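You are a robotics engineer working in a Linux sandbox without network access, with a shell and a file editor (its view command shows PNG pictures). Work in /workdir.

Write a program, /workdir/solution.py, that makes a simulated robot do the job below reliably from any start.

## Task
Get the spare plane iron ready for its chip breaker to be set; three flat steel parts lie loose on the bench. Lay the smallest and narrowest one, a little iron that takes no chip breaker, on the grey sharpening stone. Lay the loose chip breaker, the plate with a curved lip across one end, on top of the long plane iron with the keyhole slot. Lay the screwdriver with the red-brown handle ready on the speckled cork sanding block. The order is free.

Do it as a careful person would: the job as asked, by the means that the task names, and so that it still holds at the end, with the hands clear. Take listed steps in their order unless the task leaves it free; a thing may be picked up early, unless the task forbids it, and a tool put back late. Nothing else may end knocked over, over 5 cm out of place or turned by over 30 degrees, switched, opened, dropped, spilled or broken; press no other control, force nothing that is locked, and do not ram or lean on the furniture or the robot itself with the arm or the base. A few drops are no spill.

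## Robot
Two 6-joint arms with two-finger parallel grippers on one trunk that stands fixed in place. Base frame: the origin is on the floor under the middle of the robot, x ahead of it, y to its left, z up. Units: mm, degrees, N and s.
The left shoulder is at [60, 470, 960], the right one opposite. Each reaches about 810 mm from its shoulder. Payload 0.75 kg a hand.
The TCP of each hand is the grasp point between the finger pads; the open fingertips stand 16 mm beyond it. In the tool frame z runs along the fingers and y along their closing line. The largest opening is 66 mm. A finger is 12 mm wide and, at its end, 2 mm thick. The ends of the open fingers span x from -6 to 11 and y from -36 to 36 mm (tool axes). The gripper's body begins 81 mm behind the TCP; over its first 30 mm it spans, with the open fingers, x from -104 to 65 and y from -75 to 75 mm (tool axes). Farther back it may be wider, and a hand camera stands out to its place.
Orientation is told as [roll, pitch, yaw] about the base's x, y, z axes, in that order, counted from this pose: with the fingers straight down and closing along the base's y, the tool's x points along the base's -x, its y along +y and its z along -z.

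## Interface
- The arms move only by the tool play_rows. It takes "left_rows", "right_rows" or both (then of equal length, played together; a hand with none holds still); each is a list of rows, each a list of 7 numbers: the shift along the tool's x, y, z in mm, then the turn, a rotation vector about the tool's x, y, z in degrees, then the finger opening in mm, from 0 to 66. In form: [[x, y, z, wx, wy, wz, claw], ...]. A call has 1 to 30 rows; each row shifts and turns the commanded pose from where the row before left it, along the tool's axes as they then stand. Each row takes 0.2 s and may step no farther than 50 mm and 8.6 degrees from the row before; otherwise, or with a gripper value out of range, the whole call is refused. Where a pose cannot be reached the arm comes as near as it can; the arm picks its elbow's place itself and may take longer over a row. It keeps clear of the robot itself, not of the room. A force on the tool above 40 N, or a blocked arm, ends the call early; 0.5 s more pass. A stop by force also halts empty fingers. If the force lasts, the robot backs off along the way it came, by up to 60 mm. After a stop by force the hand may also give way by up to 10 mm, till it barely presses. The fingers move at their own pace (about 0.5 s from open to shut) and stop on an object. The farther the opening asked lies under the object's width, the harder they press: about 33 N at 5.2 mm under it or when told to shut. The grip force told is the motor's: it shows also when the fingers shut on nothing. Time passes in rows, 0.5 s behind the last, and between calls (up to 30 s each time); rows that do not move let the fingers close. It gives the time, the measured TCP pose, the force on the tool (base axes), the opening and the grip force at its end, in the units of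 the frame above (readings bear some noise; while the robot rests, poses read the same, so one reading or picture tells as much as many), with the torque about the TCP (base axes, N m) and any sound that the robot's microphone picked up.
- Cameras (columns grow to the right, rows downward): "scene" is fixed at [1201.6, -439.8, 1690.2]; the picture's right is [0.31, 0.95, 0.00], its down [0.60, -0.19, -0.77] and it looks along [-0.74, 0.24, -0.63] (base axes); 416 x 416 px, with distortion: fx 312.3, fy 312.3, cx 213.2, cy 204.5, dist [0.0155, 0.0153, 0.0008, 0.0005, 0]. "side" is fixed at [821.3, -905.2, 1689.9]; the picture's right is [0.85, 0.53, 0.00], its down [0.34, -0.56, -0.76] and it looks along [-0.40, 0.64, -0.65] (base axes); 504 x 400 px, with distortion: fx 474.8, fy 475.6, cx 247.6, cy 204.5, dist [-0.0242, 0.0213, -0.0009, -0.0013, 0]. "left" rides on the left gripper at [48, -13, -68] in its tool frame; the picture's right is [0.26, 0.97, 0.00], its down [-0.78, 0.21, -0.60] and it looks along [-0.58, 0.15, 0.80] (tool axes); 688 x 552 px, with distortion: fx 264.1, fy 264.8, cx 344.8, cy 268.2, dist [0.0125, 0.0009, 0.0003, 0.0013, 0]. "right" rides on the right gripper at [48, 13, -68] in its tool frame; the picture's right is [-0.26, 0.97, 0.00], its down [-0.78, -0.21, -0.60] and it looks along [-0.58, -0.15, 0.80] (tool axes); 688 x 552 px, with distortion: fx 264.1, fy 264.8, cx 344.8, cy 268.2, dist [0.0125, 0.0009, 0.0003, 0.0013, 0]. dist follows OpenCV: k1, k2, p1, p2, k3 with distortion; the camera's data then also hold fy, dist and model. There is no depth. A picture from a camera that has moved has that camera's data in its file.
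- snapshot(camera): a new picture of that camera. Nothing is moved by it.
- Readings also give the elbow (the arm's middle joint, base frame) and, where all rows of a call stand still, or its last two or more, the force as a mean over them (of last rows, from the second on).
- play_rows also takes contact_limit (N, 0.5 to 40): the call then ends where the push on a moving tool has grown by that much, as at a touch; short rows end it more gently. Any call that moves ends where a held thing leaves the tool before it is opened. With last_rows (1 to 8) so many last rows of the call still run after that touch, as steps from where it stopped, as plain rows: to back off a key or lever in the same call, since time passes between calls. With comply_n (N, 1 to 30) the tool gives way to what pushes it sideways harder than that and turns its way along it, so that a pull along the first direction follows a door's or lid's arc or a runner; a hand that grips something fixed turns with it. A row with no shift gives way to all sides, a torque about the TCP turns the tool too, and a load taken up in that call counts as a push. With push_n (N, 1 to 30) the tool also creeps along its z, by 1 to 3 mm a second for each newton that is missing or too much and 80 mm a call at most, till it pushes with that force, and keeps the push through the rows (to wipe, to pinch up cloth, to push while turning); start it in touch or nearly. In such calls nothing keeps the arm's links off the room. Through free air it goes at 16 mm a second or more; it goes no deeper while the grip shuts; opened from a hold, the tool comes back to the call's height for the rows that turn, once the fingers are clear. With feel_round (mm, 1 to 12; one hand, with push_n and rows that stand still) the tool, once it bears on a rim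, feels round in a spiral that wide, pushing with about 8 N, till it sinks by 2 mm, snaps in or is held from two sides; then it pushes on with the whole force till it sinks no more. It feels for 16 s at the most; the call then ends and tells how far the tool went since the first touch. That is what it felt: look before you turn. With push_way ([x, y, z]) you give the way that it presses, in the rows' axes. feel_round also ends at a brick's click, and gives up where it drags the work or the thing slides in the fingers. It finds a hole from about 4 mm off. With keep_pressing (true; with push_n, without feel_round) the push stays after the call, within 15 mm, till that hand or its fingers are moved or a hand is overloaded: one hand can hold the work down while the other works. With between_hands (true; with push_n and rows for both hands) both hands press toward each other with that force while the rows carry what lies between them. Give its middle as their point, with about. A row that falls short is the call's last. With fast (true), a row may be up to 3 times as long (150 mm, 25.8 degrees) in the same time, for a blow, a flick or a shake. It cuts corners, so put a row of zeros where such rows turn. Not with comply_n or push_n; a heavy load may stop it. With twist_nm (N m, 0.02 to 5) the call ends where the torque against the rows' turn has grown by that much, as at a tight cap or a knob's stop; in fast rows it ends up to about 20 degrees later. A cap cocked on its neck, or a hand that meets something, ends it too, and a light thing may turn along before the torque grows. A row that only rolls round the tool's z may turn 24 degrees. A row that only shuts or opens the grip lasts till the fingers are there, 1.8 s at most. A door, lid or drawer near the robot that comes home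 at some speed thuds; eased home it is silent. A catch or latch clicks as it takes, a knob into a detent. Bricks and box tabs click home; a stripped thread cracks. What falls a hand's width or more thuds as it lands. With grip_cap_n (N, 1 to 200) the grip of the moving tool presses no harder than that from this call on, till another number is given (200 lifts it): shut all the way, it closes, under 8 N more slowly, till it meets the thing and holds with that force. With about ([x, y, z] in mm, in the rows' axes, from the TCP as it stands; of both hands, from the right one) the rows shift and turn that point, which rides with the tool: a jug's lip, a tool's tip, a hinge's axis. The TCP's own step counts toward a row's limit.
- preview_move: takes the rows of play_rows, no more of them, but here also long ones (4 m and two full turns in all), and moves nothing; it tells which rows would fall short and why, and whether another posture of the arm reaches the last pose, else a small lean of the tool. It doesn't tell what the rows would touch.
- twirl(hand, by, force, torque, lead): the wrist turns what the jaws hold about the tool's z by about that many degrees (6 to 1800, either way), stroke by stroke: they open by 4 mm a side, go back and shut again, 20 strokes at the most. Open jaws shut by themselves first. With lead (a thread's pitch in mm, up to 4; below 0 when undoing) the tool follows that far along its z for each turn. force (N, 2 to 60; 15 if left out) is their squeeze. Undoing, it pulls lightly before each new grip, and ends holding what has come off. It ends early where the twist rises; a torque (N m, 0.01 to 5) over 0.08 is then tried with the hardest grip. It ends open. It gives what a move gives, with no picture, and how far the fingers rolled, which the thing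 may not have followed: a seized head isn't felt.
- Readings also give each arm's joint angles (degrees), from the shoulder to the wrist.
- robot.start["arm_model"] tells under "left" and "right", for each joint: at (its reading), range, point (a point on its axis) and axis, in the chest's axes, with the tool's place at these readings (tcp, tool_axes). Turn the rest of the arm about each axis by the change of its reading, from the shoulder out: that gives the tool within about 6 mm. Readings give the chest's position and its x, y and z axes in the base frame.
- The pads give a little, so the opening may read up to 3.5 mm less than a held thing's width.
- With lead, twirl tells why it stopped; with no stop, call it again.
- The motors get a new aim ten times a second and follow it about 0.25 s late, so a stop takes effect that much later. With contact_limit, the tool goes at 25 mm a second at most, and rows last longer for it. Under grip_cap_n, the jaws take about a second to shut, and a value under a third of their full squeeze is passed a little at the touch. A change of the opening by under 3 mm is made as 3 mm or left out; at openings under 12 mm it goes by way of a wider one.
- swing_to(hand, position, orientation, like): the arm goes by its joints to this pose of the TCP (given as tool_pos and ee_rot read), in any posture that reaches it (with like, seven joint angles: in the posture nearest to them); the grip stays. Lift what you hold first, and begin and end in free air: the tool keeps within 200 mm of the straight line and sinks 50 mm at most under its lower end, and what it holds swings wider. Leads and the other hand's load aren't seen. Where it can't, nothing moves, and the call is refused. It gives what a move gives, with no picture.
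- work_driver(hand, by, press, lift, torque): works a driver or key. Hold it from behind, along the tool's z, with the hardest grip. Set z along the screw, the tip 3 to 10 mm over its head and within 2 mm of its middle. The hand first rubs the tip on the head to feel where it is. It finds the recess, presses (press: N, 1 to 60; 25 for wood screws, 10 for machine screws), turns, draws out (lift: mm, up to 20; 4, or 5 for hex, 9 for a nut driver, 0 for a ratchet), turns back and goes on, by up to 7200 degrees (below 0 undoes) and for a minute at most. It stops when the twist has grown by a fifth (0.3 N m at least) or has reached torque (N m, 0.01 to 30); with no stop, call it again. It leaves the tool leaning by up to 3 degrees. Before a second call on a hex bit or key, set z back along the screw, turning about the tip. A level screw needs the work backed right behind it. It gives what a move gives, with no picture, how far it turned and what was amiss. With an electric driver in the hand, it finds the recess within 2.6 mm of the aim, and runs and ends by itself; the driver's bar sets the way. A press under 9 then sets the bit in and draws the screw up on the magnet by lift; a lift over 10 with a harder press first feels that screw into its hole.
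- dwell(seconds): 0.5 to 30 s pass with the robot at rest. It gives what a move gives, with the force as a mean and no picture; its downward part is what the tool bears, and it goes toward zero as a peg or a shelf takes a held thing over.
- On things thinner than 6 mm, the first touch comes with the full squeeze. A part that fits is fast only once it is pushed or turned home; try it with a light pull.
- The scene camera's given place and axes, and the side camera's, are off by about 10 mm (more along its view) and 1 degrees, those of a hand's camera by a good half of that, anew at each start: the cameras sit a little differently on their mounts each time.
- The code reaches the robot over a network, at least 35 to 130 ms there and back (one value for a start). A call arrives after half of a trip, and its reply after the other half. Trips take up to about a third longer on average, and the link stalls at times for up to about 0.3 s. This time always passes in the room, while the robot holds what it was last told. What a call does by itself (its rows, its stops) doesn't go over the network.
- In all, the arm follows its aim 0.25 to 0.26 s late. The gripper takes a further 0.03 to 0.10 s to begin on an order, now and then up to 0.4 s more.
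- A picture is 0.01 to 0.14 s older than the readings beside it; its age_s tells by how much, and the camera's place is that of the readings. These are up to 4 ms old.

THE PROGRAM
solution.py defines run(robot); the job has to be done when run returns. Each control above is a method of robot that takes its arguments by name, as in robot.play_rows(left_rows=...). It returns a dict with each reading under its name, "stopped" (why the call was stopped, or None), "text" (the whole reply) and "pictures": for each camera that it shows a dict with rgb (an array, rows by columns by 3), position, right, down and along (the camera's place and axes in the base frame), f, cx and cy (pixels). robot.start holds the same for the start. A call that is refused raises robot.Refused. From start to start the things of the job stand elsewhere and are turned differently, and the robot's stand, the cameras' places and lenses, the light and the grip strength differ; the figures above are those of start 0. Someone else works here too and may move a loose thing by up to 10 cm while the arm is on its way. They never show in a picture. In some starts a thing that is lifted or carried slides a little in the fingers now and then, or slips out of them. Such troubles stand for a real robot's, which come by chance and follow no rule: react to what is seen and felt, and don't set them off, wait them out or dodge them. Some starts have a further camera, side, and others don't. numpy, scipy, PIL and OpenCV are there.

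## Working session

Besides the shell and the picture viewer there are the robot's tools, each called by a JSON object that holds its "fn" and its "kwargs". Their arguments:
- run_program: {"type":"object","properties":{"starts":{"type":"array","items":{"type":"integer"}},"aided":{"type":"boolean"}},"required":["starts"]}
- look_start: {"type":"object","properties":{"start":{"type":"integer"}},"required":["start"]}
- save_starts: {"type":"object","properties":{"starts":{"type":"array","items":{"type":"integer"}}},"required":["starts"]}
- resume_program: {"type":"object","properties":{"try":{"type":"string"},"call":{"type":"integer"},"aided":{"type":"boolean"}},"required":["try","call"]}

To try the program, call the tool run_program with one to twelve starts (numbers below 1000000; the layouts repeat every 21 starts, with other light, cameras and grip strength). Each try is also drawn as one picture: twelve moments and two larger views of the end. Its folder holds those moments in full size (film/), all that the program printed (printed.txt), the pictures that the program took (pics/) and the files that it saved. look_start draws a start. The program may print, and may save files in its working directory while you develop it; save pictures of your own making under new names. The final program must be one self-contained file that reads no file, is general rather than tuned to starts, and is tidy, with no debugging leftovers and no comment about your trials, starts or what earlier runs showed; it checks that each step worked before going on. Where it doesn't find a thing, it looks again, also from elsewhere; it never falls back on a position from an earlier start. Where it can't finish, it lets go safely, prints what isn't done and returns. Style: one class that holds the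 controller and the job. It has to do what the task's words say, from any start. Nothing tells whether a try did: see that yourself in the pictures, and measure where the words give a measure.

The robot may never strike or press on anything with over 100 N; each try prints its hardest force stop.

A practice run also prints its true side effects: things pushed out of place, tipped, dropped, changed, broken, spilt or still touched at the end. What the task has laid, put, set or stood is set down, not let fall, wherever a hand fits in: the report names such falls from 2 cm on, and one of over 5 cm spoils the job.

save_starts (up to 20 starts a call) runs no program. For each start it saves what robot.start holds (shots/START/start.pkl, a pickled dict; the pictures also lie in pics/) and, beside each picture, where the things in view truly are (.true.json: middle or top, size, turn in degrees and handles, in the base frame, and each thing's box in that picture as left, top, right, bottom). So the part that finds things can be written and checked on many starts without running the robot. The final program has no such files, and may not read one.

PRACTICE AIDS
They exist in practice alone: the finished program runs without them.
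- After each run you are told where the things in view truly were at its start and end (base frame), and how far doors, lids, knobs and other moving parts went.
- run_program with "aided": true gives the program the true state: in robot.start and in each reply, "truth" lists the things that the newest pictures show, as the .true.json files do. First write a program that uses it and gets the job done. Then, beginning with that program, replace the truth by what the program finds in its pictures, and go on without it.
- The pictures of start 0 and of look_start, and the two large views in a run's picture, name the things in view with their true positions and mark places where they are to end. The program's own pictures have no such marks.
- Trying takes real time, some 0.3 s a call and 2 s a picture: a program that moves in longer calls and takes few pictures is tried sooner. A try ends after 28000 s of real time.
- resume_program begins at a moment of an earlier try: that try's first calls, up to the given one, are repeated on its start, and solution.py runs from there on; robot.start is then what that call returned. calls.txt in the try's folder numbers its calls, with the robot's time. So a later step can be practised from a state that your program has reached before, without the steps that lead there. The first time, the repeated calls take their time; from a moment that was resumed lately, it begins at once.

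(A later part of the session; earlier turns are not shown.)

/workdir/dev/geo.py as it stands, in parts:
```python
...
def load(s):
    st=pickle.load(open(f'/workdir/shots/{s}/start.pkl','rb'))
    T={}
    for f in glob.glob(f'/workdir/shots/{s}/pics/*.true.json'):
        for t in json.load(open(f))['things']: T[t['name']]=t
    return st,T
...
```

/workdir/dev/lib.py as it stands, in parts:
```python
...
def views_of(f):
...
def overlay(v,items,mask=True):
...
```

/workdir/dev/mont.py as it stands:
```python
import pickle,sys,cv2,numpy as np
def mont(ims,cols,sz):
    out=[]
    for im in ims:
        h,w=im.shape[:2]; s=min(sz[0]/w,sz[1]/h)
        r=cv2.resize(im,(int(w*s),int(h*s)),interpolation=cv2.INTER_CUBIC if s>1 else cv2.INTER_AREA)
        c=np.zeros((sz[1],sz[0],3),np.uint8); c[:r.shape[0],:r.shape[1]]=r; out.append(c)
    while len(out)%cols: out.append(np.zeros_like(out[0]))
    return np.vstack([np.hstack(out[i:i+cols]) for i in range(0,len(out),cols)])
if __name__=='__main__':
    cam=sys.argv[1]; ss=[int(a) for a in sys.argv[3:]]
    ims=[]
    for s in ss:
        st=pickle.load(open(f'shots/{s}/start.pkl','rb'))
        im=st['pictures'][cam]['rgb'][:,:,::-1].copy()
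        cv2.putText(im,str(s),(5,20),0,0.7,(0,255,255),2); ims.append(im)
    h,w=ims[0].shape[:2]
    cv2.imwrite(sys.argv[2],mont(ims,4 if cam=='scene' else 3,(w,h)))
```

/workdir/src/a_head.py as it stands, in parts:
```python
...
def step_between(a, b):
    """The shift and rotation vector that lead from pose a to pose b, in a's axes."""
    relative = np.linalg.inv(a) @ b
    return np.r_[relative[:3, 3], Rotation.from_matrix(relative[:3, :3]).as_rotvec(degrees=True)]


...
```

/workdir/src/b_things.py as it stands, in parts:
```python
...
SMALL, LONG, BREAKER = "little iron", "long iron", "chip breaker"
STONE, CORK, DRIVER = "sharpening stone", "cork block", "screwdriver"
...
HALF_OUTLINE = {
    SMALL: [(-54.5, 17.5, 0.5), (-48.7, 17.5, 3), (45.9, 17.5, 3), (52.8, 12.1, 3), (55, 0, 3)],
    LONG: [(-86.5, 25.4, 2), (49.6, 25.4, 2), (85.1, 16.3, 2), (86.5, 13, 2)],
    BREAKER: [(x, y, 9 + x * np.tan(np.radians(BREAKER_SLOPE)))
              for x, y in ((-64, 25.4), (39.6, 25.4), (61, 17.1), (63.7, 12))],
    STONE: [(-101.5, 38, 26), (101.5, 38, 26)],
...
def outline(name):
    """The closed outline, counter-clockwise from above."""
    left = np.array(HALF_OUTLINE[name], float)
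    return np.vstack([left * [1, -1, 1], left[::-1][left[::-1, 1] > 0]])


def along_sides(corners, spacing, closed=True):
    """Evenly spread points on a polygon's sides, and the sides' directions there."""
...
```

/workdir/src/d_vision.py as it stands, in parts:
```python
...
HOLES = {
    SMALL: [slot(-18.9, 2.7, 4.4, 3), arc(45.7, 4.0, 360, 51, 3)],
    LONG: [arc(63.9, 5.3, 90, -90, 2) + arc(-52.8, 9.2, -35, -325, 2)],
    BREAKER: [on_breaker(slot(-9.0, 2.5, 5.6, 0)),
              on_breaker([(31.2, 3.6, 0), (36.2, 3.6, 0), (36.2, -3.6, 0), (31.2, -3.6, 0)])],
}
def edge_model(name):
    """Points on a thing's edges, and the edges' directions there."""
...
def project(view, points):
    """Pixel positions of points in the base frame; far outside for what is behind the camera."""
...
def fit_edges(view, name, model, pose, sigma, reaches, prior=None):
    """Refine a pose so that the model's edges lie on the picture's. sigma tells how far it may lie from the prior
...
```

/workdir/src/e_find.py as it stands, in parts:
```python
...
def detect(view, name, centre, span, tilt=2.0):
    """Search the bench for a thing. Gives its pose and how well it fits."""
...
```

```bash
cd /workdir; cat src/d_vision.py src/e_find.py
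```

```text
# ---------------------------------------------------------------- seeing

def arc(x, radius, start, end, z):
    angles = np.radians(np.linspace(start, end, 7))
    return [(x + radius * np.cos(a), radius * np.sin(a), z) for a in angles]


def slot(x0, x1, radius, z):
    return arc(x1, radius, 90, -90, z) + arc(x0, radius, -90, -270, z)


def on_breaker(points):
    return [(x, y, 9 + x * np.tan(np.radians(BREAKER_SLOPE))) for x, y, _ in points]


# Holes run clockwise, so that the material is always on an edge's left.
HOLES = {
    SMALL: [slot(-18.9, 2.7, 4.4, 3), arc(45.7, 4.0, 360, 51, 3)],
    LONG: [arc(63.9, 5.3, 90, -90, 2) + arc(-52.8, 9.2, -35, -325, 2)],
    BREAKER: [on_breaker(slot(-9.0, 2.5, 5.6, 0)),
              on_breaker([(31.2, 3.6, 0), (36.2, 3.6, 0), (36.2, -3.6, 0), (31.2, -3.6, 0)])],
}


def edge_model(name):
    """Points on a thing's edges, and the edges' directions there."""
    loops = [along_sides(outline(name), 3.0)] + [along_sides(hole, 2.8) for hole in HOLES.get(name, [])]
    points, directions = (np.vstack(column) for column in zip(*loops))
    if name == DRIVER:
        keep = (np.abs(directions[:, 0]) > 0.5) | (np.abs(points[:, 0]) > 70)
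        points, directions = points[keep], directions[keep]
    return points, directions


EDGES = {name: edge_model(name) for name in HALF_OUTLINE}


def edges_seen(name, camera):
    """The thing's edges for a camera at this place in its frame: the round screwdriver shows its silhouette."""
    points, directions = EDGES[name]
    if name != DRIVER:
        return points, directions
    angle = np.arctan2(camera[1], camera[2] - 11) * (points[:, 0] > -55)
    radius = points[:, 1] * np.where(points[:, 0] > -11, np.hypot(np.cos(angle), 0.82 * np.sin(angle)), 1)
    return (np.c_[points[:, 0], radius * np.cos(angle), points[:, 2] - radius * np.sin(angle)],
            np.c_[directions[:, 0], directions[:, 1] * np.cos(angle), directions[:, 2] - directions[:, 1] * np.sin(angle)])


def finger_edges(opening):
    """Points on the fingertips' silhouettes in the tool frame, and the edges' directions there."""
    lines = []
    for side in (-1, 1):
        inner = opening / 2 - 0.27
        outer_corner = np.array([TIP[0], inner + TIP_THICKNESS, TIP[2]])
        near_corner, far_corner = np.array([TIP[0], inner, TIP[2]]), np.array([TIP[0] - TIP_WIDTH, inner, TIP[2]])
        outer_way, inner_way = np.array([0.22, 0.40, -1]), np.array([-0.34, 0.09, -1])
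        for line in ((outer_corner + 30 * outer_way, outer_corner + outer_way),
                     (near_corner - [1, 0, 0], far_corner + [1, 0, 0]),
                     (far_corner + inner_way, far_corner + 22 * inner_way)):
            lines.append(along_sides((np.array(line) * [1, side, 1])[::side], 1.2, closed=False))
    return tuple(np.vstack(column) for column in zip(*lines))


def finger_hulls(opening):
    corners = np.array([(9.5, -1.5, 17.5), (9.5, 4, 17.5), (-3, -1.5, 17.5), (-36, 5, -80), (20, 0, -30),
                        (20, 25, -30), (20, 42, -48), (-36, 42, -80)])
    return [(corners + [0, opening / 2, 0]) * [1, side, 1] for side in (-1, 1)]


def project(view, points):
    """Pixel positions of points in the base frame; far outside for what is behind the camera."""
    local = (points - view["camera"][:3, 3]) @ view["camera"][:3, :3]
    ahead = local[..., 2] > 0.15 * np.linalg.norm(local, axis=-1)
    x, y = (np.where(ahead, local[..., i] / np.maximum(local[..., 2], 1e-6), 6.0) for i in (0, 1))
    k1, k2, p1, p2, k3 = view["dist"]
    r2 = np.minimum(x * x + y * y, 4.0)
    gain = 1 + r2 * (k1 + r2 * (k2 + r2 * k3))
    return np.stack([view["cx"] + view["f"] * (x * gain + 2 * p1 * x * y + p2 * (r2 + 2 * x * x)),
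                     view["cy"] + view["fy"] * (y * gain + 2 * p2 * x * y + p1 * (r2 + 2 * y * y))], -1)


def project_edges(view, pose, points, directions):
    """Pixel positions of edge points, and the unit normals that point away from the material."""
    pixels = project(view, apply(pose, points))
    way = project(view, apply(pose, points + 0.1 * directions)) - pixels
    return pixels, way[:, ::-1] * [-1, 1] / (np.linalg.norm(way, axis=1, keepdims=True) + 1e-9)


def sample(image, pixels, order=1):
    return map_coordinates(image, [pixels[..., 1], pixels[..., 0]], order=order, mode="nearest")


def colour_channels(rgb):
    """Brightness, warmth and redness as logarithms, whose steps don't depend on exposure or colour cast."""
    rgb = cv2.GaussianBlur(rgb.astype(np.float32), (0, 0), 0.8) + 10
    return np.log([rgb.mean(2), rgb[..., 0] / rgb[..., 2], rgb[..., 0] / rgb[..., 1]])


def hide(view, points, margin):
    """Mark what lies behind the convex hull of these points as not to be looked at."""
    hull = cv2.convexHull(np.rint(project(view, points)).astype(np.int32))
    cv2.fillConvexPoly(view["free"], hull, 0)
    cv2.polylines(view["free"], [hull], True, 0, 2 * margin)


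def edge_strength(name, brightness, warmth, redness):
    """How much a step in the three channels, taken outward, looks like this thing's edge."""
    if name == "finger":
        return brightness
    if name == STONE:
        return 1.4 * warmth
    if name == CORK:
        return np.hypot(0.7 * np.minimum(brightness, 0), 2 * np.minimum(redness, 0))
    if name == DRIVER:
        return np.sqrt(0.3 * brightness ** 2 + warmth ** 2 + 3 * np.minimum(redness, 0) ** 2)
    return np.hypot(0.7 * brightness, 1.4 * np.maximum(warmth, 0))


def find_edges(view, name, pixels, normals, reach):
    """Search along the normals: the offset in pixels of each point's edge, and its strength."""
    offsets = np.arange(-reach - 1, reach + 1.1, 0.5)
    spread = np.linspace(-1, 1, 7 if name == CORK else 3) * (6 if name == CORK else 1.5)
    grid = (pixels[:, None, None] + offsets[:, None, None] * normals[:, None, None]
            + spread[:, None] * (normals[:, ::-1] * [1, -1])[:, None, None])
    profiles = np.array([sample(channel, grid).mean(-1) for channel in view["channels"]])
    strength = edge_strength(name, *(profiles[..., 2:] - profiles[..., :-2]))
    offsets = offsets[1:-1]
    peak = (strength[:, 1:-1] >= strength[:, :-2]) & (strength[:, 1:-1] >= strength[:, 2:])
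    merit = peak * np.sqrt(np.maximum(strength[:, 1:-1], 0)) * np.exp(-0.5 * (offsets[1:-1] / reach) ** 2)
    best, rows = merit.argmax(1) + 1, np.arange(len(pixels))
    before, at, after = (strength[rows, best + i] for i in (-1, 0, 1))
    refined = offsets[best] + np.clip(0.25 * (before - after) / (before - 2 * at + after - 1e-9), -0.25, 0.25)
    return refined, np.where(merit.max(1) > 0, at, 0)


def fit_edges(view, name, model, pose, sigma, reaches, prior=None):
    """Refine a pose so that the model's edges lie on the picture's. sigma tells how far it may lie from the prior
    pose, as a shift and a turn in its own axes. Gives the pose, which points are in sight and which fit."""
    prior = pose if prior is None else prior
    points, directions = model
    for reach in reaches:
        pixels, normals = project_edges(view, pose, points, directions)
        in_sight = sample(view["free"], pixels, 0) > 0
        offsets, strength = find_edges(view, name, pixels, normals, reach)
        usable = in_sight & (strength > (0.025 if name == CORK else 0.035))
        slopes = np.stack([((project(view, apply(pose @ nudge, points)) - pixels) * normals).sum(1) / 0.01
                           for nudge in NUDGES], 1)
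        stiffness = (0.8 * reach / np.asarray(sigma, float)) ** 2
        drift, step = step_between(prior, pose), np.zeros(6)
        for _ in range(6):
            weights = usable / (1 + ((offsets - slopes @ step) / (0.3 * reach)) ** 2) ** 2
            step = np.linalg.solve((slopes.T * weights) @ slopes + np.diag(stiffness),
                                   (slopes.T * weights) @ offsets - stiffness * drift)
        pose = pose @ step_pose(step)
    return pose, in_sight, usable & (np.abs(offsets - slopes @ step) < 0.6 * reach)


NUDGES = [step_pose(0.01 * unit) for unit in np.eye(6)]


def camera_pose(picture):
    pose = shift(*picture["position"])
    axes = np.array([picture["right"], picture["down"], picture["along"]]).T
    pose[:3, :3] = Rotation.from_matrix(axes).as_matrix()
    return pose


def make_view(picture, camera):
    view = {key: picture[key] for key in ("rgb", "f", "cx", "cy")}
    view.update(fy=picture.get("fy", picture["f"]), dist=picture.get("dist", [0.0] * 5), camera=camera,
                channels=colour_channels(picture["rgb"]), free=np.zeros(picture["rgb"].shape[:2], np.uint8))
    view["free"][4:-4, 4:-4] = 1
    return view


def calibrate_mount(picture, mount, opening):
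    """The camera's true pose in the tool frame, from the open fingertips in its picture, and the share that fits."""
    view, model = make_view(picture, mount), finger_edges(opening)
    normals = project_edges(view, np.eye(4), *model)[1]
    brightness = cv2.GaussianBlur(view["channels"][0], (0, 0), 2.5)
    offsets = np.array(list(itertools.product(np.arange(-16.5, 17, 1.5), repeat=3)))
    pixels = project(view, model[0][::3] + offsets[:, None])
    steps = sample(brightness, pixels + normals[::3], 0) - sample(brightness, pixels - normals[::3], 0)
    start = shift(*offsets[np.minimum(steps, 0.2).mean(1).argmax()])
    pose, _, fits = fit_edges(view, "finger", model, start, [6, 6, 6, 0.5, 0.5, 0.5], (6, 4, 2, 1.5))
    return np.linalg.inv(pose) @ mount, fits.mean()


def inner_points(name):
    """Points well inside the thing's top, beside any holes."""
    if name == DRIVER:
        return np.array([(x, y, 12 + 0.07 * x) for x in range(14, 64, 4) for y in (-6, 0, 6)], float)
    length, width, _ = np.abs(outline(name)).max(0)
    x, y = np.array(list(itertools.product(np.linspace(-0.7, 0.6, 16) * length, (-0.62 * width, 0.62 * width)))).T
    return np.c_[x, y, np.interp(x, *np.array(HALF_OUTLINE[name])[:, ::2].T)]


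def has_its_colour(view, name, pose):
    """Whether the surface at this pose stands out from the wood around it as the thing's does."""
    points, directions = along_sides(outline(name), 5.0)
    inside, around = (project(view, apply(pose, p))
                      for p in (inner_points(name), points + 9 * np.cross(directions, [0, 0, 1])))
    inside, around = (p[sample(view["free"], p, 0) > 0] for p in (inside, around))
    if min(len(inside), len(around)) < 6:
        return False
    brightness, warmth, redness = (np.median(sample(c, inside)) - np.median(sample(c, around)) for c in view["channels"])
    grain = np.median(np.hypot(*(sample(view["channels"][0], inside + e) - sample(view["channels"][0], inside - e)
                                 for e in 0.5 * np.eye(2))))
    if name == DRIVER:
        return redness > 0.18
    if name == CORK:
        return brightness > 0.08 and redness > 0.02 and grain > 0.01
    if name == STONE:
        return warmth < -0.15 and grain > 0.01
    return warmth < -0.03 or brightness > 0.3


def refine(view, name, pose, slack, tilt=2.0, check_colour=True):
    """Fit a thing that lies within about slack of this pose. Gives its pose and how well it fits, from 0 to 1."""
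    camera = (np.linalg.inv(pose) @ view["camera"])[:3, 3]
    points, directions = edges_seen(name, camera)
    if name == BREAKER:
        points, directions = points[points[:, 0] > -46], directions[points[:, 0] > -46]
    if (sample(view["free"], project(view, apply(pose, points)), 0) > 0).mean() < 0.25:
        return pose, 0.0
    widest = np.clip(slack * view["f"] / np.linalg.norm(camera), 4, 30)
    reaches = np.r_[widest, np.geomspace(widest, 2, 5)]
    sigma = [1.5 * slack, 1.5 * slack, slack, tilt / 3 if name == DRIVER else tilt, tilt, 0.7 * slack]
    fitted, in_sight, fits = fit_edges(view, name, (points, directions), pose, sigma, reaches)
    crosswise = np.abs(directions[:, 0]) < 0.9
    if in_sight.mean() < 0.35 or (in_sight & crosswise).sum() < 7 or (in_sight & ~crosswise).sum() < 14:
        return pose, 0.0
    change = step_between(pose, fitted)
    if np.linalg.norm(change[3:5]) > 4 * tilt or abs(change[2]) > 3 * slack:
        return pose, 0.0
    if check_colour and not has_its_colour(view, name, fitted):
        return pose, 0.0
    shares = [fits[group].sum() / (in_sight & group).sum() for group in (crosswise, ~crosswise)]
    return fitted, min(np.mean(shares), 0.75 + 0.35 * in_sight.mean())


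def likeness(name, channels, seen):
    """How much each pixel of a bench map looks like the thing rather than like the wood."""
    light = seen & (channels[0] > np.percentile(channels[0][seen], 80) - 0.7)
    brightness, warmth, redness = (c - np.median(c[light]) for c in channels)
    if name == DRIVER:
        value = (redness - 0.1) / 0.2
    elif name == CORK:
        value = np.minimum(redness / 0.06, brightness / 0.25)
    else:
        value = (0.8 * np.maximum(brightness - 0.1, 0) - warmth / 0.22) * (brightness > -0.7)
    return np.where(seen, np.clip(value, -0.2, 1), 0.3).astype(np.float32)


def candidates(view, name, centre, span, count):
    """The likeliest poses of a thing on the bench within span of centre, by its colour and outline."""
    cell = 2.5
    corners = outline(name)[outline(name)[:, 0] > -12] if name == DRIVER else outline(name)
    radius = int(np.linalg.norm(corners[:, :2], axis=1).max() * 1.12 / cell) + 6
    xs, ys = (c + cell * np.arange(-(s // cell) - radius, s // cell + radius + 1) for c, s in zip(centre, span))
    x, y = np.meshgrid(xs, ys)
    plane = np.stack([x, y, np.full_like(x, BENCH_Z + corners[:, 2].mean())], -1)
    pixels = project(view, plane)
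    rays = view["camera"][:3, 3] - plane
    seen = (sample(view["free"], pixels, 0) > 0) & (rays[..., 2] > 0.3 * np.linalg.norm(rays, axis=-1))
    if seen.sum() < 300:
        return []
    like = likeness(name, [sample(cv2.GaussianBlur(c, (0, 0), 1), pixels) for c in view["channels"]], seen)
    best, best_yaw = -np.inf, 0
    for yaw, scale in itertools.product(range(0, 360 if name == DRIVER else 180, 6), (0.9, 1.0, 1.1)):
        body = np.zeros((2 * radius + 1,) * 2, np.uint8)
        polygon = apply(turn("z", yaw), corners)[:, :2] * scale / cell + radius
        cv2.fillPoly(body, [np.rint(8 * polygon).astype(np.int32)], 1, shift=3)
        rim = cv2.dilate(body, cv2.getStructuringElement(cv2.MORPH_ELLIPSE, (9, 9))) - body
        score = cv2.matchTemplate(like, (body / body.sum() - rim / rim.sum()).astype(np.float32), cv2.TM_CCORR)
        best, best_yaw = np.maximum(best, score), np.where(score > best, yaw, best_yaw)
    poses = []
    while len(poses) < count and best.max() > 0.2:
        row, column = np.unravel_index(best.argmax(), best.shape)
        poses.append(shift(xs[column + radius], ys[row + radius], BENCH_Z) @ turn("z", best_yaw[row, column]))
        best[max(row - 7, 0):row + 8, max(column - 7, 0):column + 8] = 0
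    return poses


def detect(view, name, centre, span, tilt=2.0):
    """Search the bench for a thing. Gives its pose and how well it fits."""
    best = (None, 0.0)
    for pose in candidates(view, name, centre, span, 5):
        for yaw in (0, 180) if name in (SMALL, LONG, BREAKER) else (0,):
            for slack in (7, 14):
                best = max(best, refine(view, name, pose @ turn("z", yaw), slack, tilt), key=lambda fit: fit[1])
        if best[1] > 0.93:
            break
    return best
```

```bash
cd /workdir; cat dev/lib.py dev/exp_collect.py dev/t5.py dev/pm.py
```

```text
import sys,glob,time; sys.path.insert(0,'/workdir/dev')
from geo import load,N,snaps,local
import pickle
for f in sorted(glob.glob('/workdir/src/[a-e]_*.py')): exec(compile(open(f).read(),f,'exec'))
np.set_printoptions(precision=2,suppress=True,linewidth=200)
NAMES=dict(zip(N,[SMALL,LONG,BREAKER,STONE,CORK,DRIVER]))
def truth_poses(T):
    if isinstance(T,list): T={t['name']:t for t in T}
    return {NAMES[n]:shift(*t['centre'][:2],880.)@turn('z',t['yaw']+(0 if n=='sanding block' else 90)) for n,t in T.items() if n in NAMES}
from mont import mont
def tool_of(r,h):
    p=shift(*r[h+'_tool_pos']); p[:3,:3]=Rotation.from_euler('xyz',r[h+'_ee_rot'],degrees=True).as_matrix(); return p@FINGERS_DOWN
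def views_of(f):
    L=pickle.load(open(f,'rb')); st=L['start']; given={};true={};out=[]
    for v in L['views']:
        h=v['hand']
        if h not in given:
            given[h]=np.linalg.inv(tool_of(st,h))@camera_pose(st['pictures'][h]); C=[calibrate_mount(u['pic'],given[h],u['w']) for u in L['views'] if u['hand']==h and u['w']>40][:6]
            true[h],q=max(C,key=lambda c:c[1]); v['cal']=(step_between(given[h],true[h]),[(round(float(c[1]),2),round(float(np.linalg.norm(apply(true[h]@np.linalg.inv(c[0]),TIP)-TIP)),1)) for c in C])
        tool=camera_pose(v['pic'])@np.linalg.inv(given[h]); w=make_view(v['pic'],tool@true[h]); w.update({k:x for k,x in v.items() if k!='tool'},tool=tool)
        for hull in finger_hulls(v['w']): hide(w,apply(tool,hull),3)
        out.append(w)
    return out
def overlay(v,items,mask=True):
    im=v['rgb'][:,:,::-1].copy()
    if mask: im[cv2.morphologyEx(v['free'],cv2.MORPH_GRADIENT,np.ones((2,2)))>0]=(255,0,255)
    for name,pose,ok in items:
        P=edges_seen(name,(np.linalg.inv(pose)@v['camera'])[:3,3])[0]
        for i,p in enumerate(project(v,apply(pose,P))):
            if abs(p).max()<2000: cv2.circle(im,(int(p[0]*4),int(p[1]*4)),4,(0,255,0) if ok is None or ok[i] else (0,0,255),-1,cv2.LINE_AA,2)
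    return im

import pickle
np.set_printoptions(precision=2,suppress=True,linewidth=200)
NAMES=dict(zip(['block plane iron','spare iron','spare chip breaker','diamond sharpening stone','sanding block','chip breaker screwdriver'],[SMALL,LONG,BREAKER,STONE,CORK,DRIVER]))
def truth_poses(T):
    return {NAMES[t['name']]:shift(*t['centre'][:2],880.)@turn('z',t['yaw']+(0 if t['name']=='sanding block' else 90)) for t in T if t['name'] in NAMES}
def run(robot):
    J=Job(robot); log=[]; P=truth_poses(robot.start['truth']); mv=[]
    def snap(h,tag):
        r=robot.snapshot(camera=h); P.update(truth_poses(r['truth']))
        log.append(dict(tag=tag,hand=h,pic=r['pictures'][h],truth=dict(P),tool=J.tool(h),w=J.reading[h+'_gripper_width']))
    def go(h,T,tag,n=1,pace=30):
        for i in range(n):
            q0=inverse(h,J.tool(h)); J.move(h,T,pace=pace); q=inverse(h,J.tool(h))
            mv.append(dict(h=h,tag=tag,i=i,T=T,tool=J.tool(h),q0=q0,cmd=J.command[h],F=J.reading[h+'_ft_force'],lead=J.lead[h].copy()))
    for h,s in(('left',1),('right',-1)):
        J.swing(h,hand_pose(390,200*s,1170,0,15)); J.play(h,[],2); snap(h,'survey0')
    for h,s in(('left',1),('right',-1)):
        go(h,hand_pose(470,200*s,1150,0,32),'s1'); snap(h,'survey1')
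        go(h,hand_pose(330,400*s,1150,0,10),'park')
    bench=np.vstack([apply(p,outline(n))[:,:2] for n,p in P.items() if n in(LONG,BREAKER,CORK)]+[p[None,:2,3] for n,p in P.items() if n!=DRIVER])
    for part in JOBS:
        Q={n:p for n,p in P.items() if not(part==BREAKER and n==SMALL)}
        c,h,o,spot=plan(part,Q,bench); G=grip_pose(part,*o); T=P[part]@G
        go(h,shift(z=60)@T@shift(z=-70),'far'); go(h,shift(z=15)@T@shift(z=-60),'high'); snap(h,'high '+part)
        go(h,shift(z=10)@P[part]@G@shift(z=-25),'low',4,10); snap(h,'low '+part)
        go(h,shift(z=60)@T@shift(z=-70),'far')
        if spot is not None:
            go(h,hand_pose(330,400*(1 if h=='left' else -1),1150,0,10),'park'); h='right'; G=grip_pose(part,0,25,0)
        i=plan_goal(h,part,G[None],P[JOBS[part]],np.zeros((1,3)))[1][0]; T=P[JOBS[part]]@GOALS[part][0][i]@G
        go(h,shift(z=60)@T@shift(z=-70),'far'); go(h,shift(z=15)@T@shift(z=-50),'high'); snap(h,'high '+JOBS[part])
        go(h,hand_pose(330,400*(1 if h=='left' else -1),1150,0,10),'park')
    pickle.dump(dict(views=log,moves=mv,start={k:v for k,v in robot.start.items()}),open('log.pkl','wb'))
from lib import *
import collections
C=collections.Counter(); t0=time.time(); nd=0
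for f in sorted(glob.glob('/workdir/runs/%s*/log.pkl'%sys.argv[1])):
    for k,v in enumerate(views_of(f)):
        for n,P in v['truth'].items():
            sv=v['tag'].startswith('survey')
            if not sv and n not in v['tag']: continue
            px=project(v,apply(P,EDGES[n][0])); d=P[:3,3]-v['camera'][:3,3]; vis=(sample(v['free'],px,0)>0).mean(); el=-d[2]/np.linalg.norm(d)
            Q,q=detect(v,n,(540,0) if sv else P[:2,3]+[30,-40],(260,560) if sv else(130,130),3.); nd+=1
            if Q is None: e=(999,999)
            else: e=(np.linalg.norm(Q[:2,3]-P[:2,3]),abs(wrap(heading(Q)-heading(P))) if n not in(STONE,CORK) else abs(wrap(2*(heading(Q)-heading(P))))/2)
            good=e[0]<40 and e[1]<15
            key='ok' if good and q>.8 else 'FALSE' if not good and q>.7 else 'miss' if vis>.8 and el>.55 else 'unseen'
            C[n,key]+=1
            if key in('FALSE','miss'): print(f[22:-8],k,v['tag'],n,key,'q%.2f vis%.2f el%.2f'%(q,vis,el),np.round(e))
print(sorted(C.items()),(time.time()-t0)/nd)
import sys,glob; sys.path.insert(0,'/workdir/dev')
from mont import *
d=sorted(glob.glob('/workdir/runs/*/'))[-1] if sys.argv[1]=='last' else glob.glob(f'/workdir/runs/{sys.argv[1]}*/')[0]
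f=[x for x in sorted(glob.glob(d+'pics/*.png')) if '/000_' not in x]
idx=range(int(sys.argv[2]),min(len(f),int(sys.argv[3])))
cols=int(sys.argv[4]) if len(sys.argv)>4 else 3
ims=[]
for i in idx:
    im=cv2.imread(f[i]); cv2.putText(im,f'{i} '+f[i].split('/')[-1],(5,20),0,0.7,(0,255,255),2); ims.append(im)
w=1860//cols
cv2.imwrite('/workdir/tmp/m1.png',mont(ims,cols,(w,w*552//688))); print(d,len(f))
```

```bash
cd /workdir; python dev/pm.py 007_start8 0 9 3; cat dev/mont.py; cat runs/007_start8/printed.txt | head -40
```

```text
/workdir/runs/007_start8/ 13
import pickle,sys,cv2,numpy as np
def mont(ims,cols,sz):
    out=[]
    for im in ims:
        h,w=im.shape[:2]; s=min(sz[0]/w,sz[1]/h)
        r=cv2.resize(im,(int(w*s),int(h*s)),interpolation=cv2.INTER_CUBIC if s>1 else cv2.INTER_AREA)
        c=np.zeros((sz[1],sz[0],3),np.uint8); c[:r.shape[0],:r.shape[1]]=r; out.append(c)
    while len(out)%cols: out.append(np.zeros_like(out[0]))
    return np.vstack([np.hstack(out[i:i+cols]) for i in range(0,len(out),cols)])
if __name__=='__main__':
    cam=sys.argv[1]; ss=[int(a) for a in sys.argv[3:]]
    ims=[]
    for s in ss:
        st=pickle.load(open(f'shots/{s}/start.pkl','rb'))
        im=st['pictures'][cam]['rgb'][:,:,::-1].copy()
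        cv2.putText(im,str(s),(5,20),0,0.7,(0,255,255),2); ims.append(im)
    h,w=ims[0].shape[:2]
    cv2.imwrite(sys.argv[2],mont(ims,4 if cam=='scene' else 3,(w,h)))
```

View /workdir/tmp/m1.png

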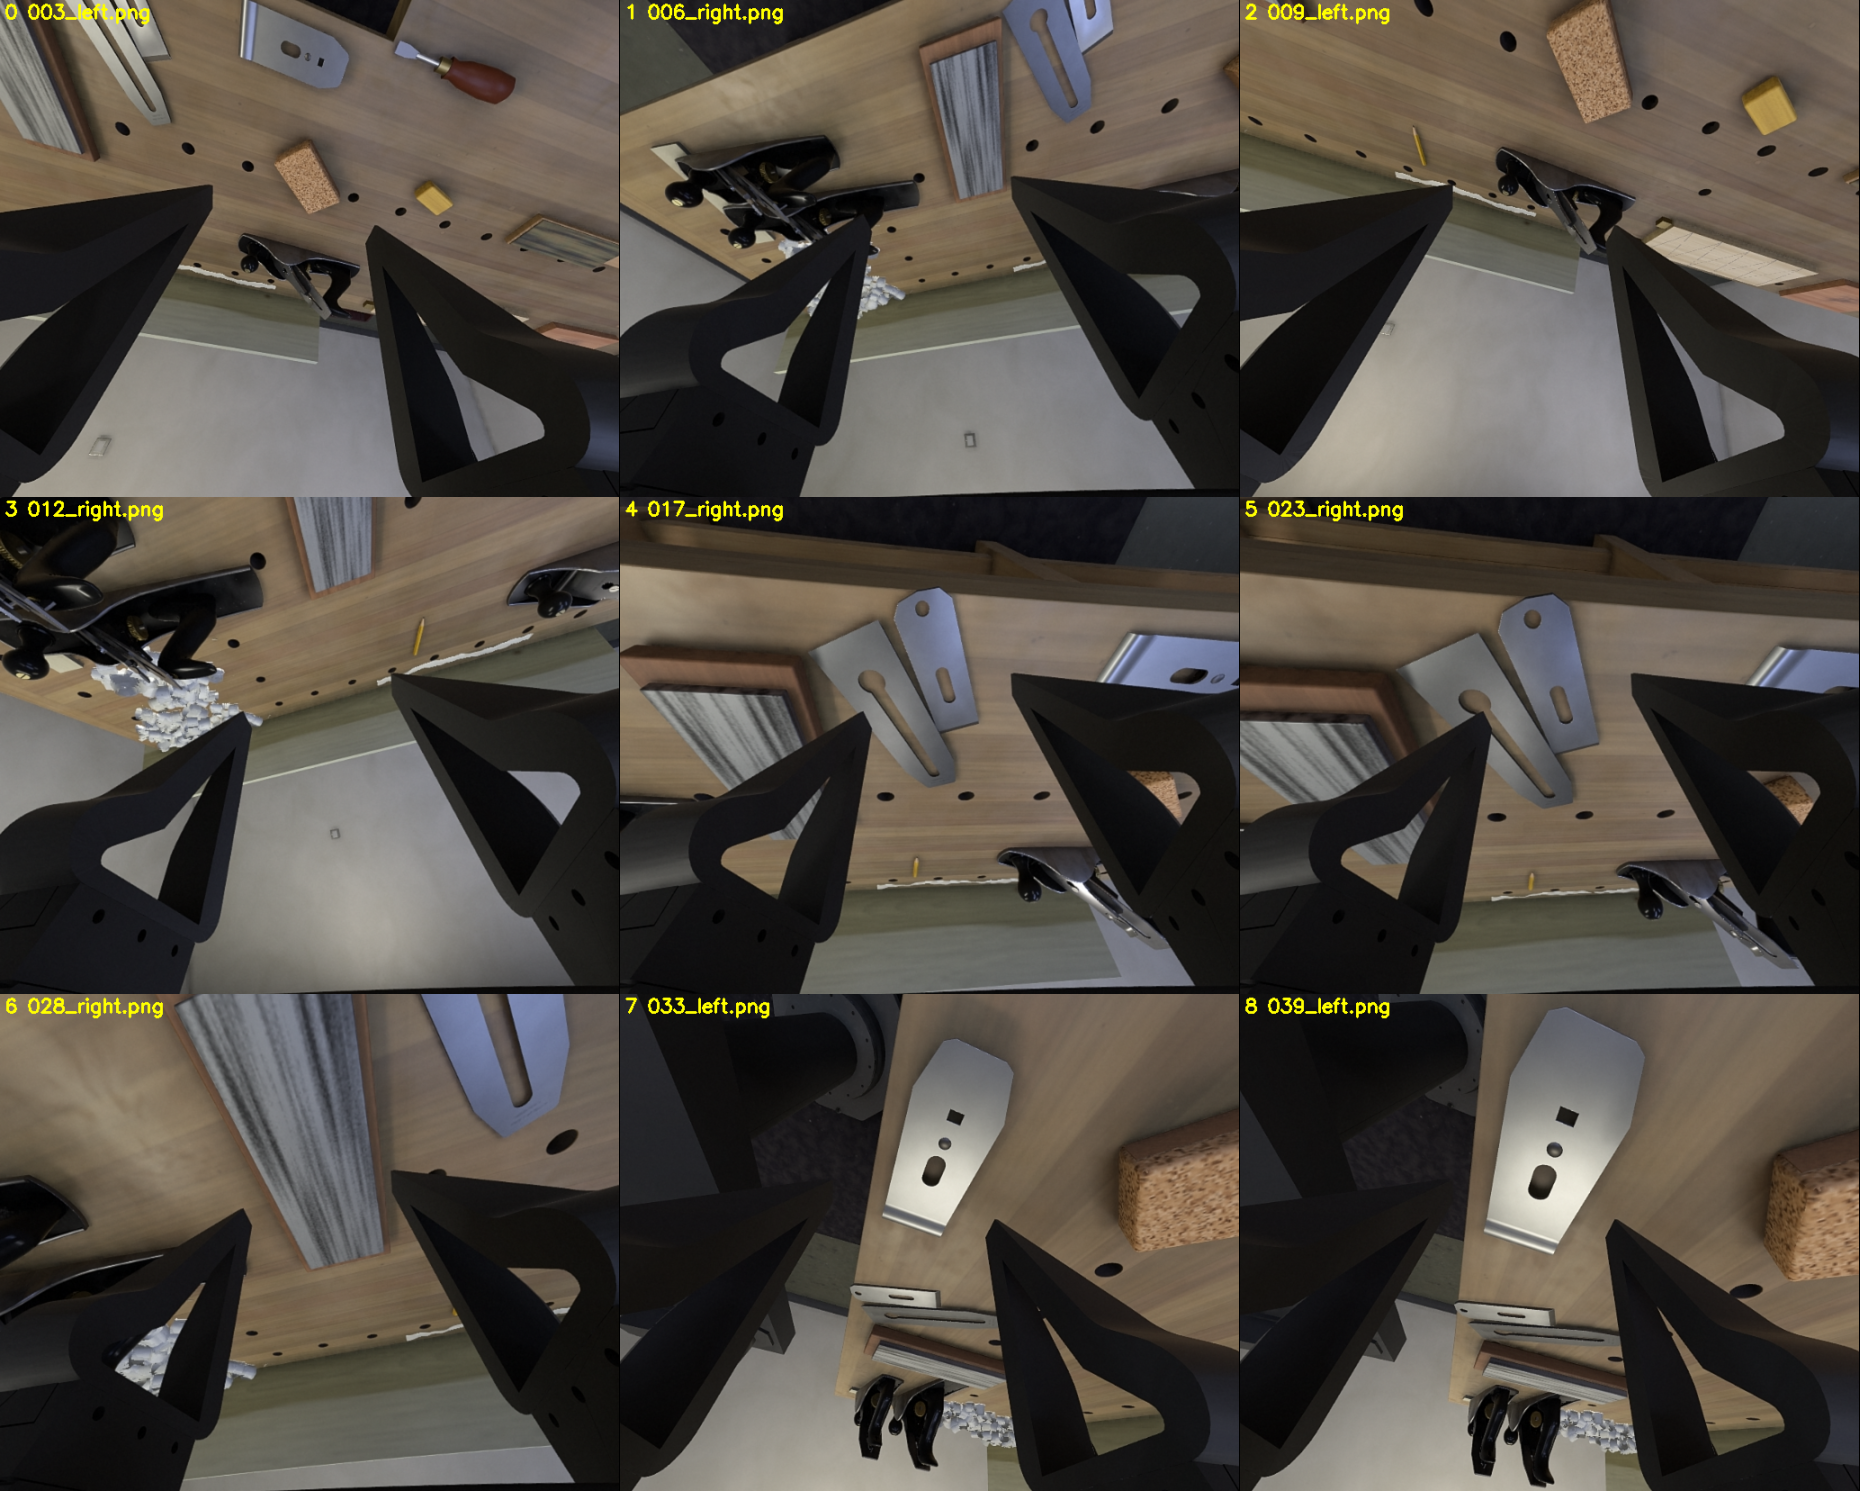

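```bash
cd /workdir; cat dev/kin.py | head -50; python - <<'E'
import pickle
st=pickle.load(open('shots/0/start.pkl','rb'))
for j in st['arm_model']['left']['joints'] if 'joints' in st['arm_model']['left'] else [st['arm_model']['left']]: print(j)
E
```

```text
import numpy as np
from scipy.spatial.transform import Rotation as Ro
R0=np.diag([-1,1,-1.])
def rot(e): return Ro.from_euler('xyz',e,degrees=True).as_matrix()@R0
def eul(R): return Ro.from_matrix(R@R0).as_euler('xyz',degrees=True)
def Rz(a): c,s=np.cos(np.radians(a)),np.sin(np.radians(a)); return np.array([[c,-s,0],[s,c,0],[0,0,1]])
def Ry(a): c,s=np.cos(np.radians(a)),np.sin(np.radians(a)); return np.array([[c,0,s],[0,1,0],[-s,0,c]])
def Rx(a): c,s=np.cos(np.radians(a)),np.sin(np.radians(a)); return np.array([[1,0,0],[0,c,-s],[0,s,c]])
L1,L2,L3,OFF=305.85,300.,199.74,11.227
SG={'left':np.array([-1,1,1,-1,1,-1.]),'right':np.ones(6)}
SH={'left':np.array([60,470,960.]),'right':np.array([60,-470,960.])}
def q_of(r,h): return np.delete(np.array(r[h+'_joint angles']),2)*SG[h]
def fk(h,q,full=False):
    A=Rz(q[0]); e=SH[h]+A@Ry(q[1]+OFF)@[0,0,L1]; B=A@Ry(q[1]+q[2]); w=e+B@[0,0,L2]
    C=B@Rz(q[3])@Ry(q[4]); R=C@Rz(q[5]); p=w+R[:,2]*L3
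    if full:
        ax=np.array([[0,0,1],A[:,1],A[:,1],B[:,2],C[:,1],C[:,2]]); pt=np.array([SH[h],SH[h],e,w,w,w])
        return p,R,np.vstack([np.cross(ax,p-pt).T,ax.T])
    return p,R
def ik(h,p,R):
    w=p-R[:,2]*L3-SH[h]; a=np.degrees(np.arctan2(w[1],w[0])); r=np.hypot(w[0],w[1]); d=np.linalg.norm(w)
    c=(d*d-L1*L1-L2*L2)/(2*L1*L2)
    if c>1: return None
    b=np.arccos(c); u=np.degrees(np.arctan2(r,w[2])-np.arctan2(L2*np.sin(b),L1+L2*c)); b=np.degrees(b)
    M=(Rz(a)@Ry(u+b)).T@R
    return np.array([a,u-OFF,b+OFF,np.degrees(np.arctan2(M[1,2],M[0,2])),np.degrees(np.arccos(M[2,2])),np.degrees(np.arctan2(M[2,1],-M[2,0]))])
{'at': [51.35, 14.25, 0.0, 71.74, 0.03, 94.63, 51.19], 'range': [[-175.0, 175.0], [-104.0, 70.0], [0.0, 0.0], [2.0, 178.0], [-175.0, 175.0], [-105.0, 126.0], [-175.0, 175.0]], 'point': [[60.0, 470.0, -48.0], [60.0, 470.0, 0.0], [60.0, 470.0, 0.0], [142.2, 367.3, 276.1], [266.8, 211.4, 290.1], [329.1, 133.5, 297.1], [328.3, 134.4, 192.3]], 'axis': [[0.0, 0.0, -1.0], [0.781, 0.6246, 0.0], [0.0, 0.0, 0.0], [0.781, 0.6246, 0.0], [-0.623, 0.7791, -0.0699], [0.781, 0.6245, -0.0004], [0.0072, -0.0083, 0.9999]], 'slides': [False, False, False, False, False, False, False], 'tcp': [327.7, 135.2, 97.3], 'tool_axes': [[-1.0, 0.002, 0.0064], [0.0021, 1.0, 0.0083], [-0.0064, 0.0083, -0.9999]]}
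```

```bash
cd /workdir; python - <<'E'
import re
p='src/d_vision.py'; s=open(p).read()
a=s.index('def edge_model'); b=s.index('def finger_edges')
s=s[:a]+'''def edge_model(name):
    """Points on a thing's edges, and the edges' directions there. Round parts have no fixed edges and are left out."""
    loops = [along_sides(outline(name), 3.0)] + [along_sides(hole, 2.8) for hole in HOLES.get(name, [])]
    points, directions = (np.vstack(column) for column in zip(*loops))
    keep = {DRIVER: points[:, 0] < -28, BREAKER: points[:, 0] > -46}.get(name, slice(None))
    return points[keep], directions[keep]


def handle_surface():
    """Points on the screwdriver's oval handle."""
    x, angle = (a.ravel() for a in np.meshgrid(np.r_[1:66:4, 67:74:2], np.radians(np.arange(0, 360, 10))))
    radius, axis = (np.interp(x, *np.array(HALF_OUTLINE[DRIVER]).T[[0, i]]) for i in (1, 2))
    return np.c_[x, radius * np.cos(angle), axis + 0.82 * radius * np.sin(angle)]


EDGES = {name: edge_model(name) for name in HALF_OUTLINE}
HANDLE = handle_surface()


def edges_seen(name, camera):
    """The thing's edges for a camera at this place in its frame: the screwdriver's handle shows its silhouette."""
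    if name != DRIVER:
        return EDGES[name]
    facing = Rotation.align_vectors([camera - HANDLE.mean(0)], [[0, 0, 1]])[0].as_matrix()
    local = (HANDLE - camera) @ facing
    rim = HANDLE[ConvexHull(local[:, :2] / -local[:, 2:]).vertices]
    points, directions = along_sides(rim, 2.5)
    keep = points[:, 0] > 8
    return np.vstack([EDGES[name][0], points[keep]]), np.vstack([EDGES[name][1], directions[keep]])


'''+s[b:]
open(p,'w').write(s)
p='src/e_find.py'; s=open(p).read()
s=s.replace('''    if name == BREAKER:
        points, directions = points[points[:, 0] > -46], directions[points[:, 0] > -46]
''','')
s=s.replace('''    crosswise = np.abs(directions[:, 0]) < 0.9
''','''    crosswise = np.abs(directions @ [0, camera[2], -camera[1]]) > 0.3 * np.linalg.norm(camera[1:])
''')
open(p,'w').write(s)
E
cat > dev/t6.py <<'E'
from lib import *
ims=[]
for f in sorted(glob.glob('/workdir/runs/%s*/log.pkl'%sys.argv[1])):
    for k,v in enumerate(views_of(f)):
        n=DRIVER
        if n not in v['tag'] and not (v['tag']=='survey0' and v['hand']=='left'): continue
        P=v['truth'][n]; Q,q=detect(v,n,P[:2,3],(100,100),3.)
        if Q is None: print(f[22:-8],v['tag'],'none'); continue
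        m=edges_seen(n,(np.linalg.inv(Q)@v['camera'])[:3,3]); _,ins,ok=fit_edges(v,n,m,Q,[.01]*6,[2])
        print(f[22:-8],v['tag'],'q%.2f'%q,step_between(P,Q))
        im=overlay(v,[(n,Q,ok)]); c=project(v,Q[:3,3]).astype(int); r=170 if 'surv' not in v['tag'] else 90
        im=cv2.copyMakeBorder(im,r,r,r,r,0)[max(c[1],0):max(c[1],0)+2*r,max(c[0],0):max(c[0],0)+2*r]; ims.append(im)
cv2.imwrite('/workdir/tmp/m1.png',mont(ims[:15],5,(380,380)))
E
cd dev; python t6.py 007
```

```text
t0 survey0 q0.90 [-14.99  -7.99  -3.71   0.03   1.05   1.26]
t0 high screwdriver q0.75 [-3.41  0.95  0.35 -0.02  2.09  0.23]
t0 low screwdriver q0.74 [-1.73  1.42  1.04 -0.01  1.75  0.2 ]
t12 survey0 q0.84 [-11.81   3.24  -4.07   0.06   1.34  -1.53]
t12 high screwdriver q0.84 [-4.63  4.6   0.83  0.11  1.53 -2.63]
t12 low screwdriver q0.77 [-1.78  4.71  1.6   0.05  1.22 -2.9 ]
t15 survey0 q0.90 [ 3.97 -6.77 -2.52 -0.02  0.15 -2.61]
t15 high screwdriver q0.96 [ 0.97 -0.5  -2.97 -0.01  0.21 -1.79]
t15 low screwdriver q0.88 [-0.64  0.15 -1.39 -0.02  0.46 -1.82]
t2 survey0 q0.99 [ 13.99  -3.01 -13.85  -0.12   1.45   2.17]
t2 high screwdriver q0.71 [ 0.77 -4.45 -8.72  0.02 -0.78  1.67]
t2 low screwdriver q0.70 [ 1.04 -4.28 -7.16  0.11 -1.07  1.93]
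t8 survey0 q0.81 [  3.42 -26.09  -3.86   0.01   0.58  -1.66]
t8 high screwdriver q0.81 [ 4.5  -4.74 -5.86  0.   -1.32 -3.15]
t8 low screwdriver q0.72 [ 2.91 -1.84 -3.72 -0.04 -1.51 -3.55]
t9 survey0 q0.97 [-13.41   0.47 -12.11  -0.11   2.52   1.58]
t9 high screwdriver q0.81 [-6.3   0.57 -0.99 -0.06  2.17  0.36]
t9 low screwdriver q0.75 [-4.13  0.71  0.28 -0.02  1.81  0.25]
```

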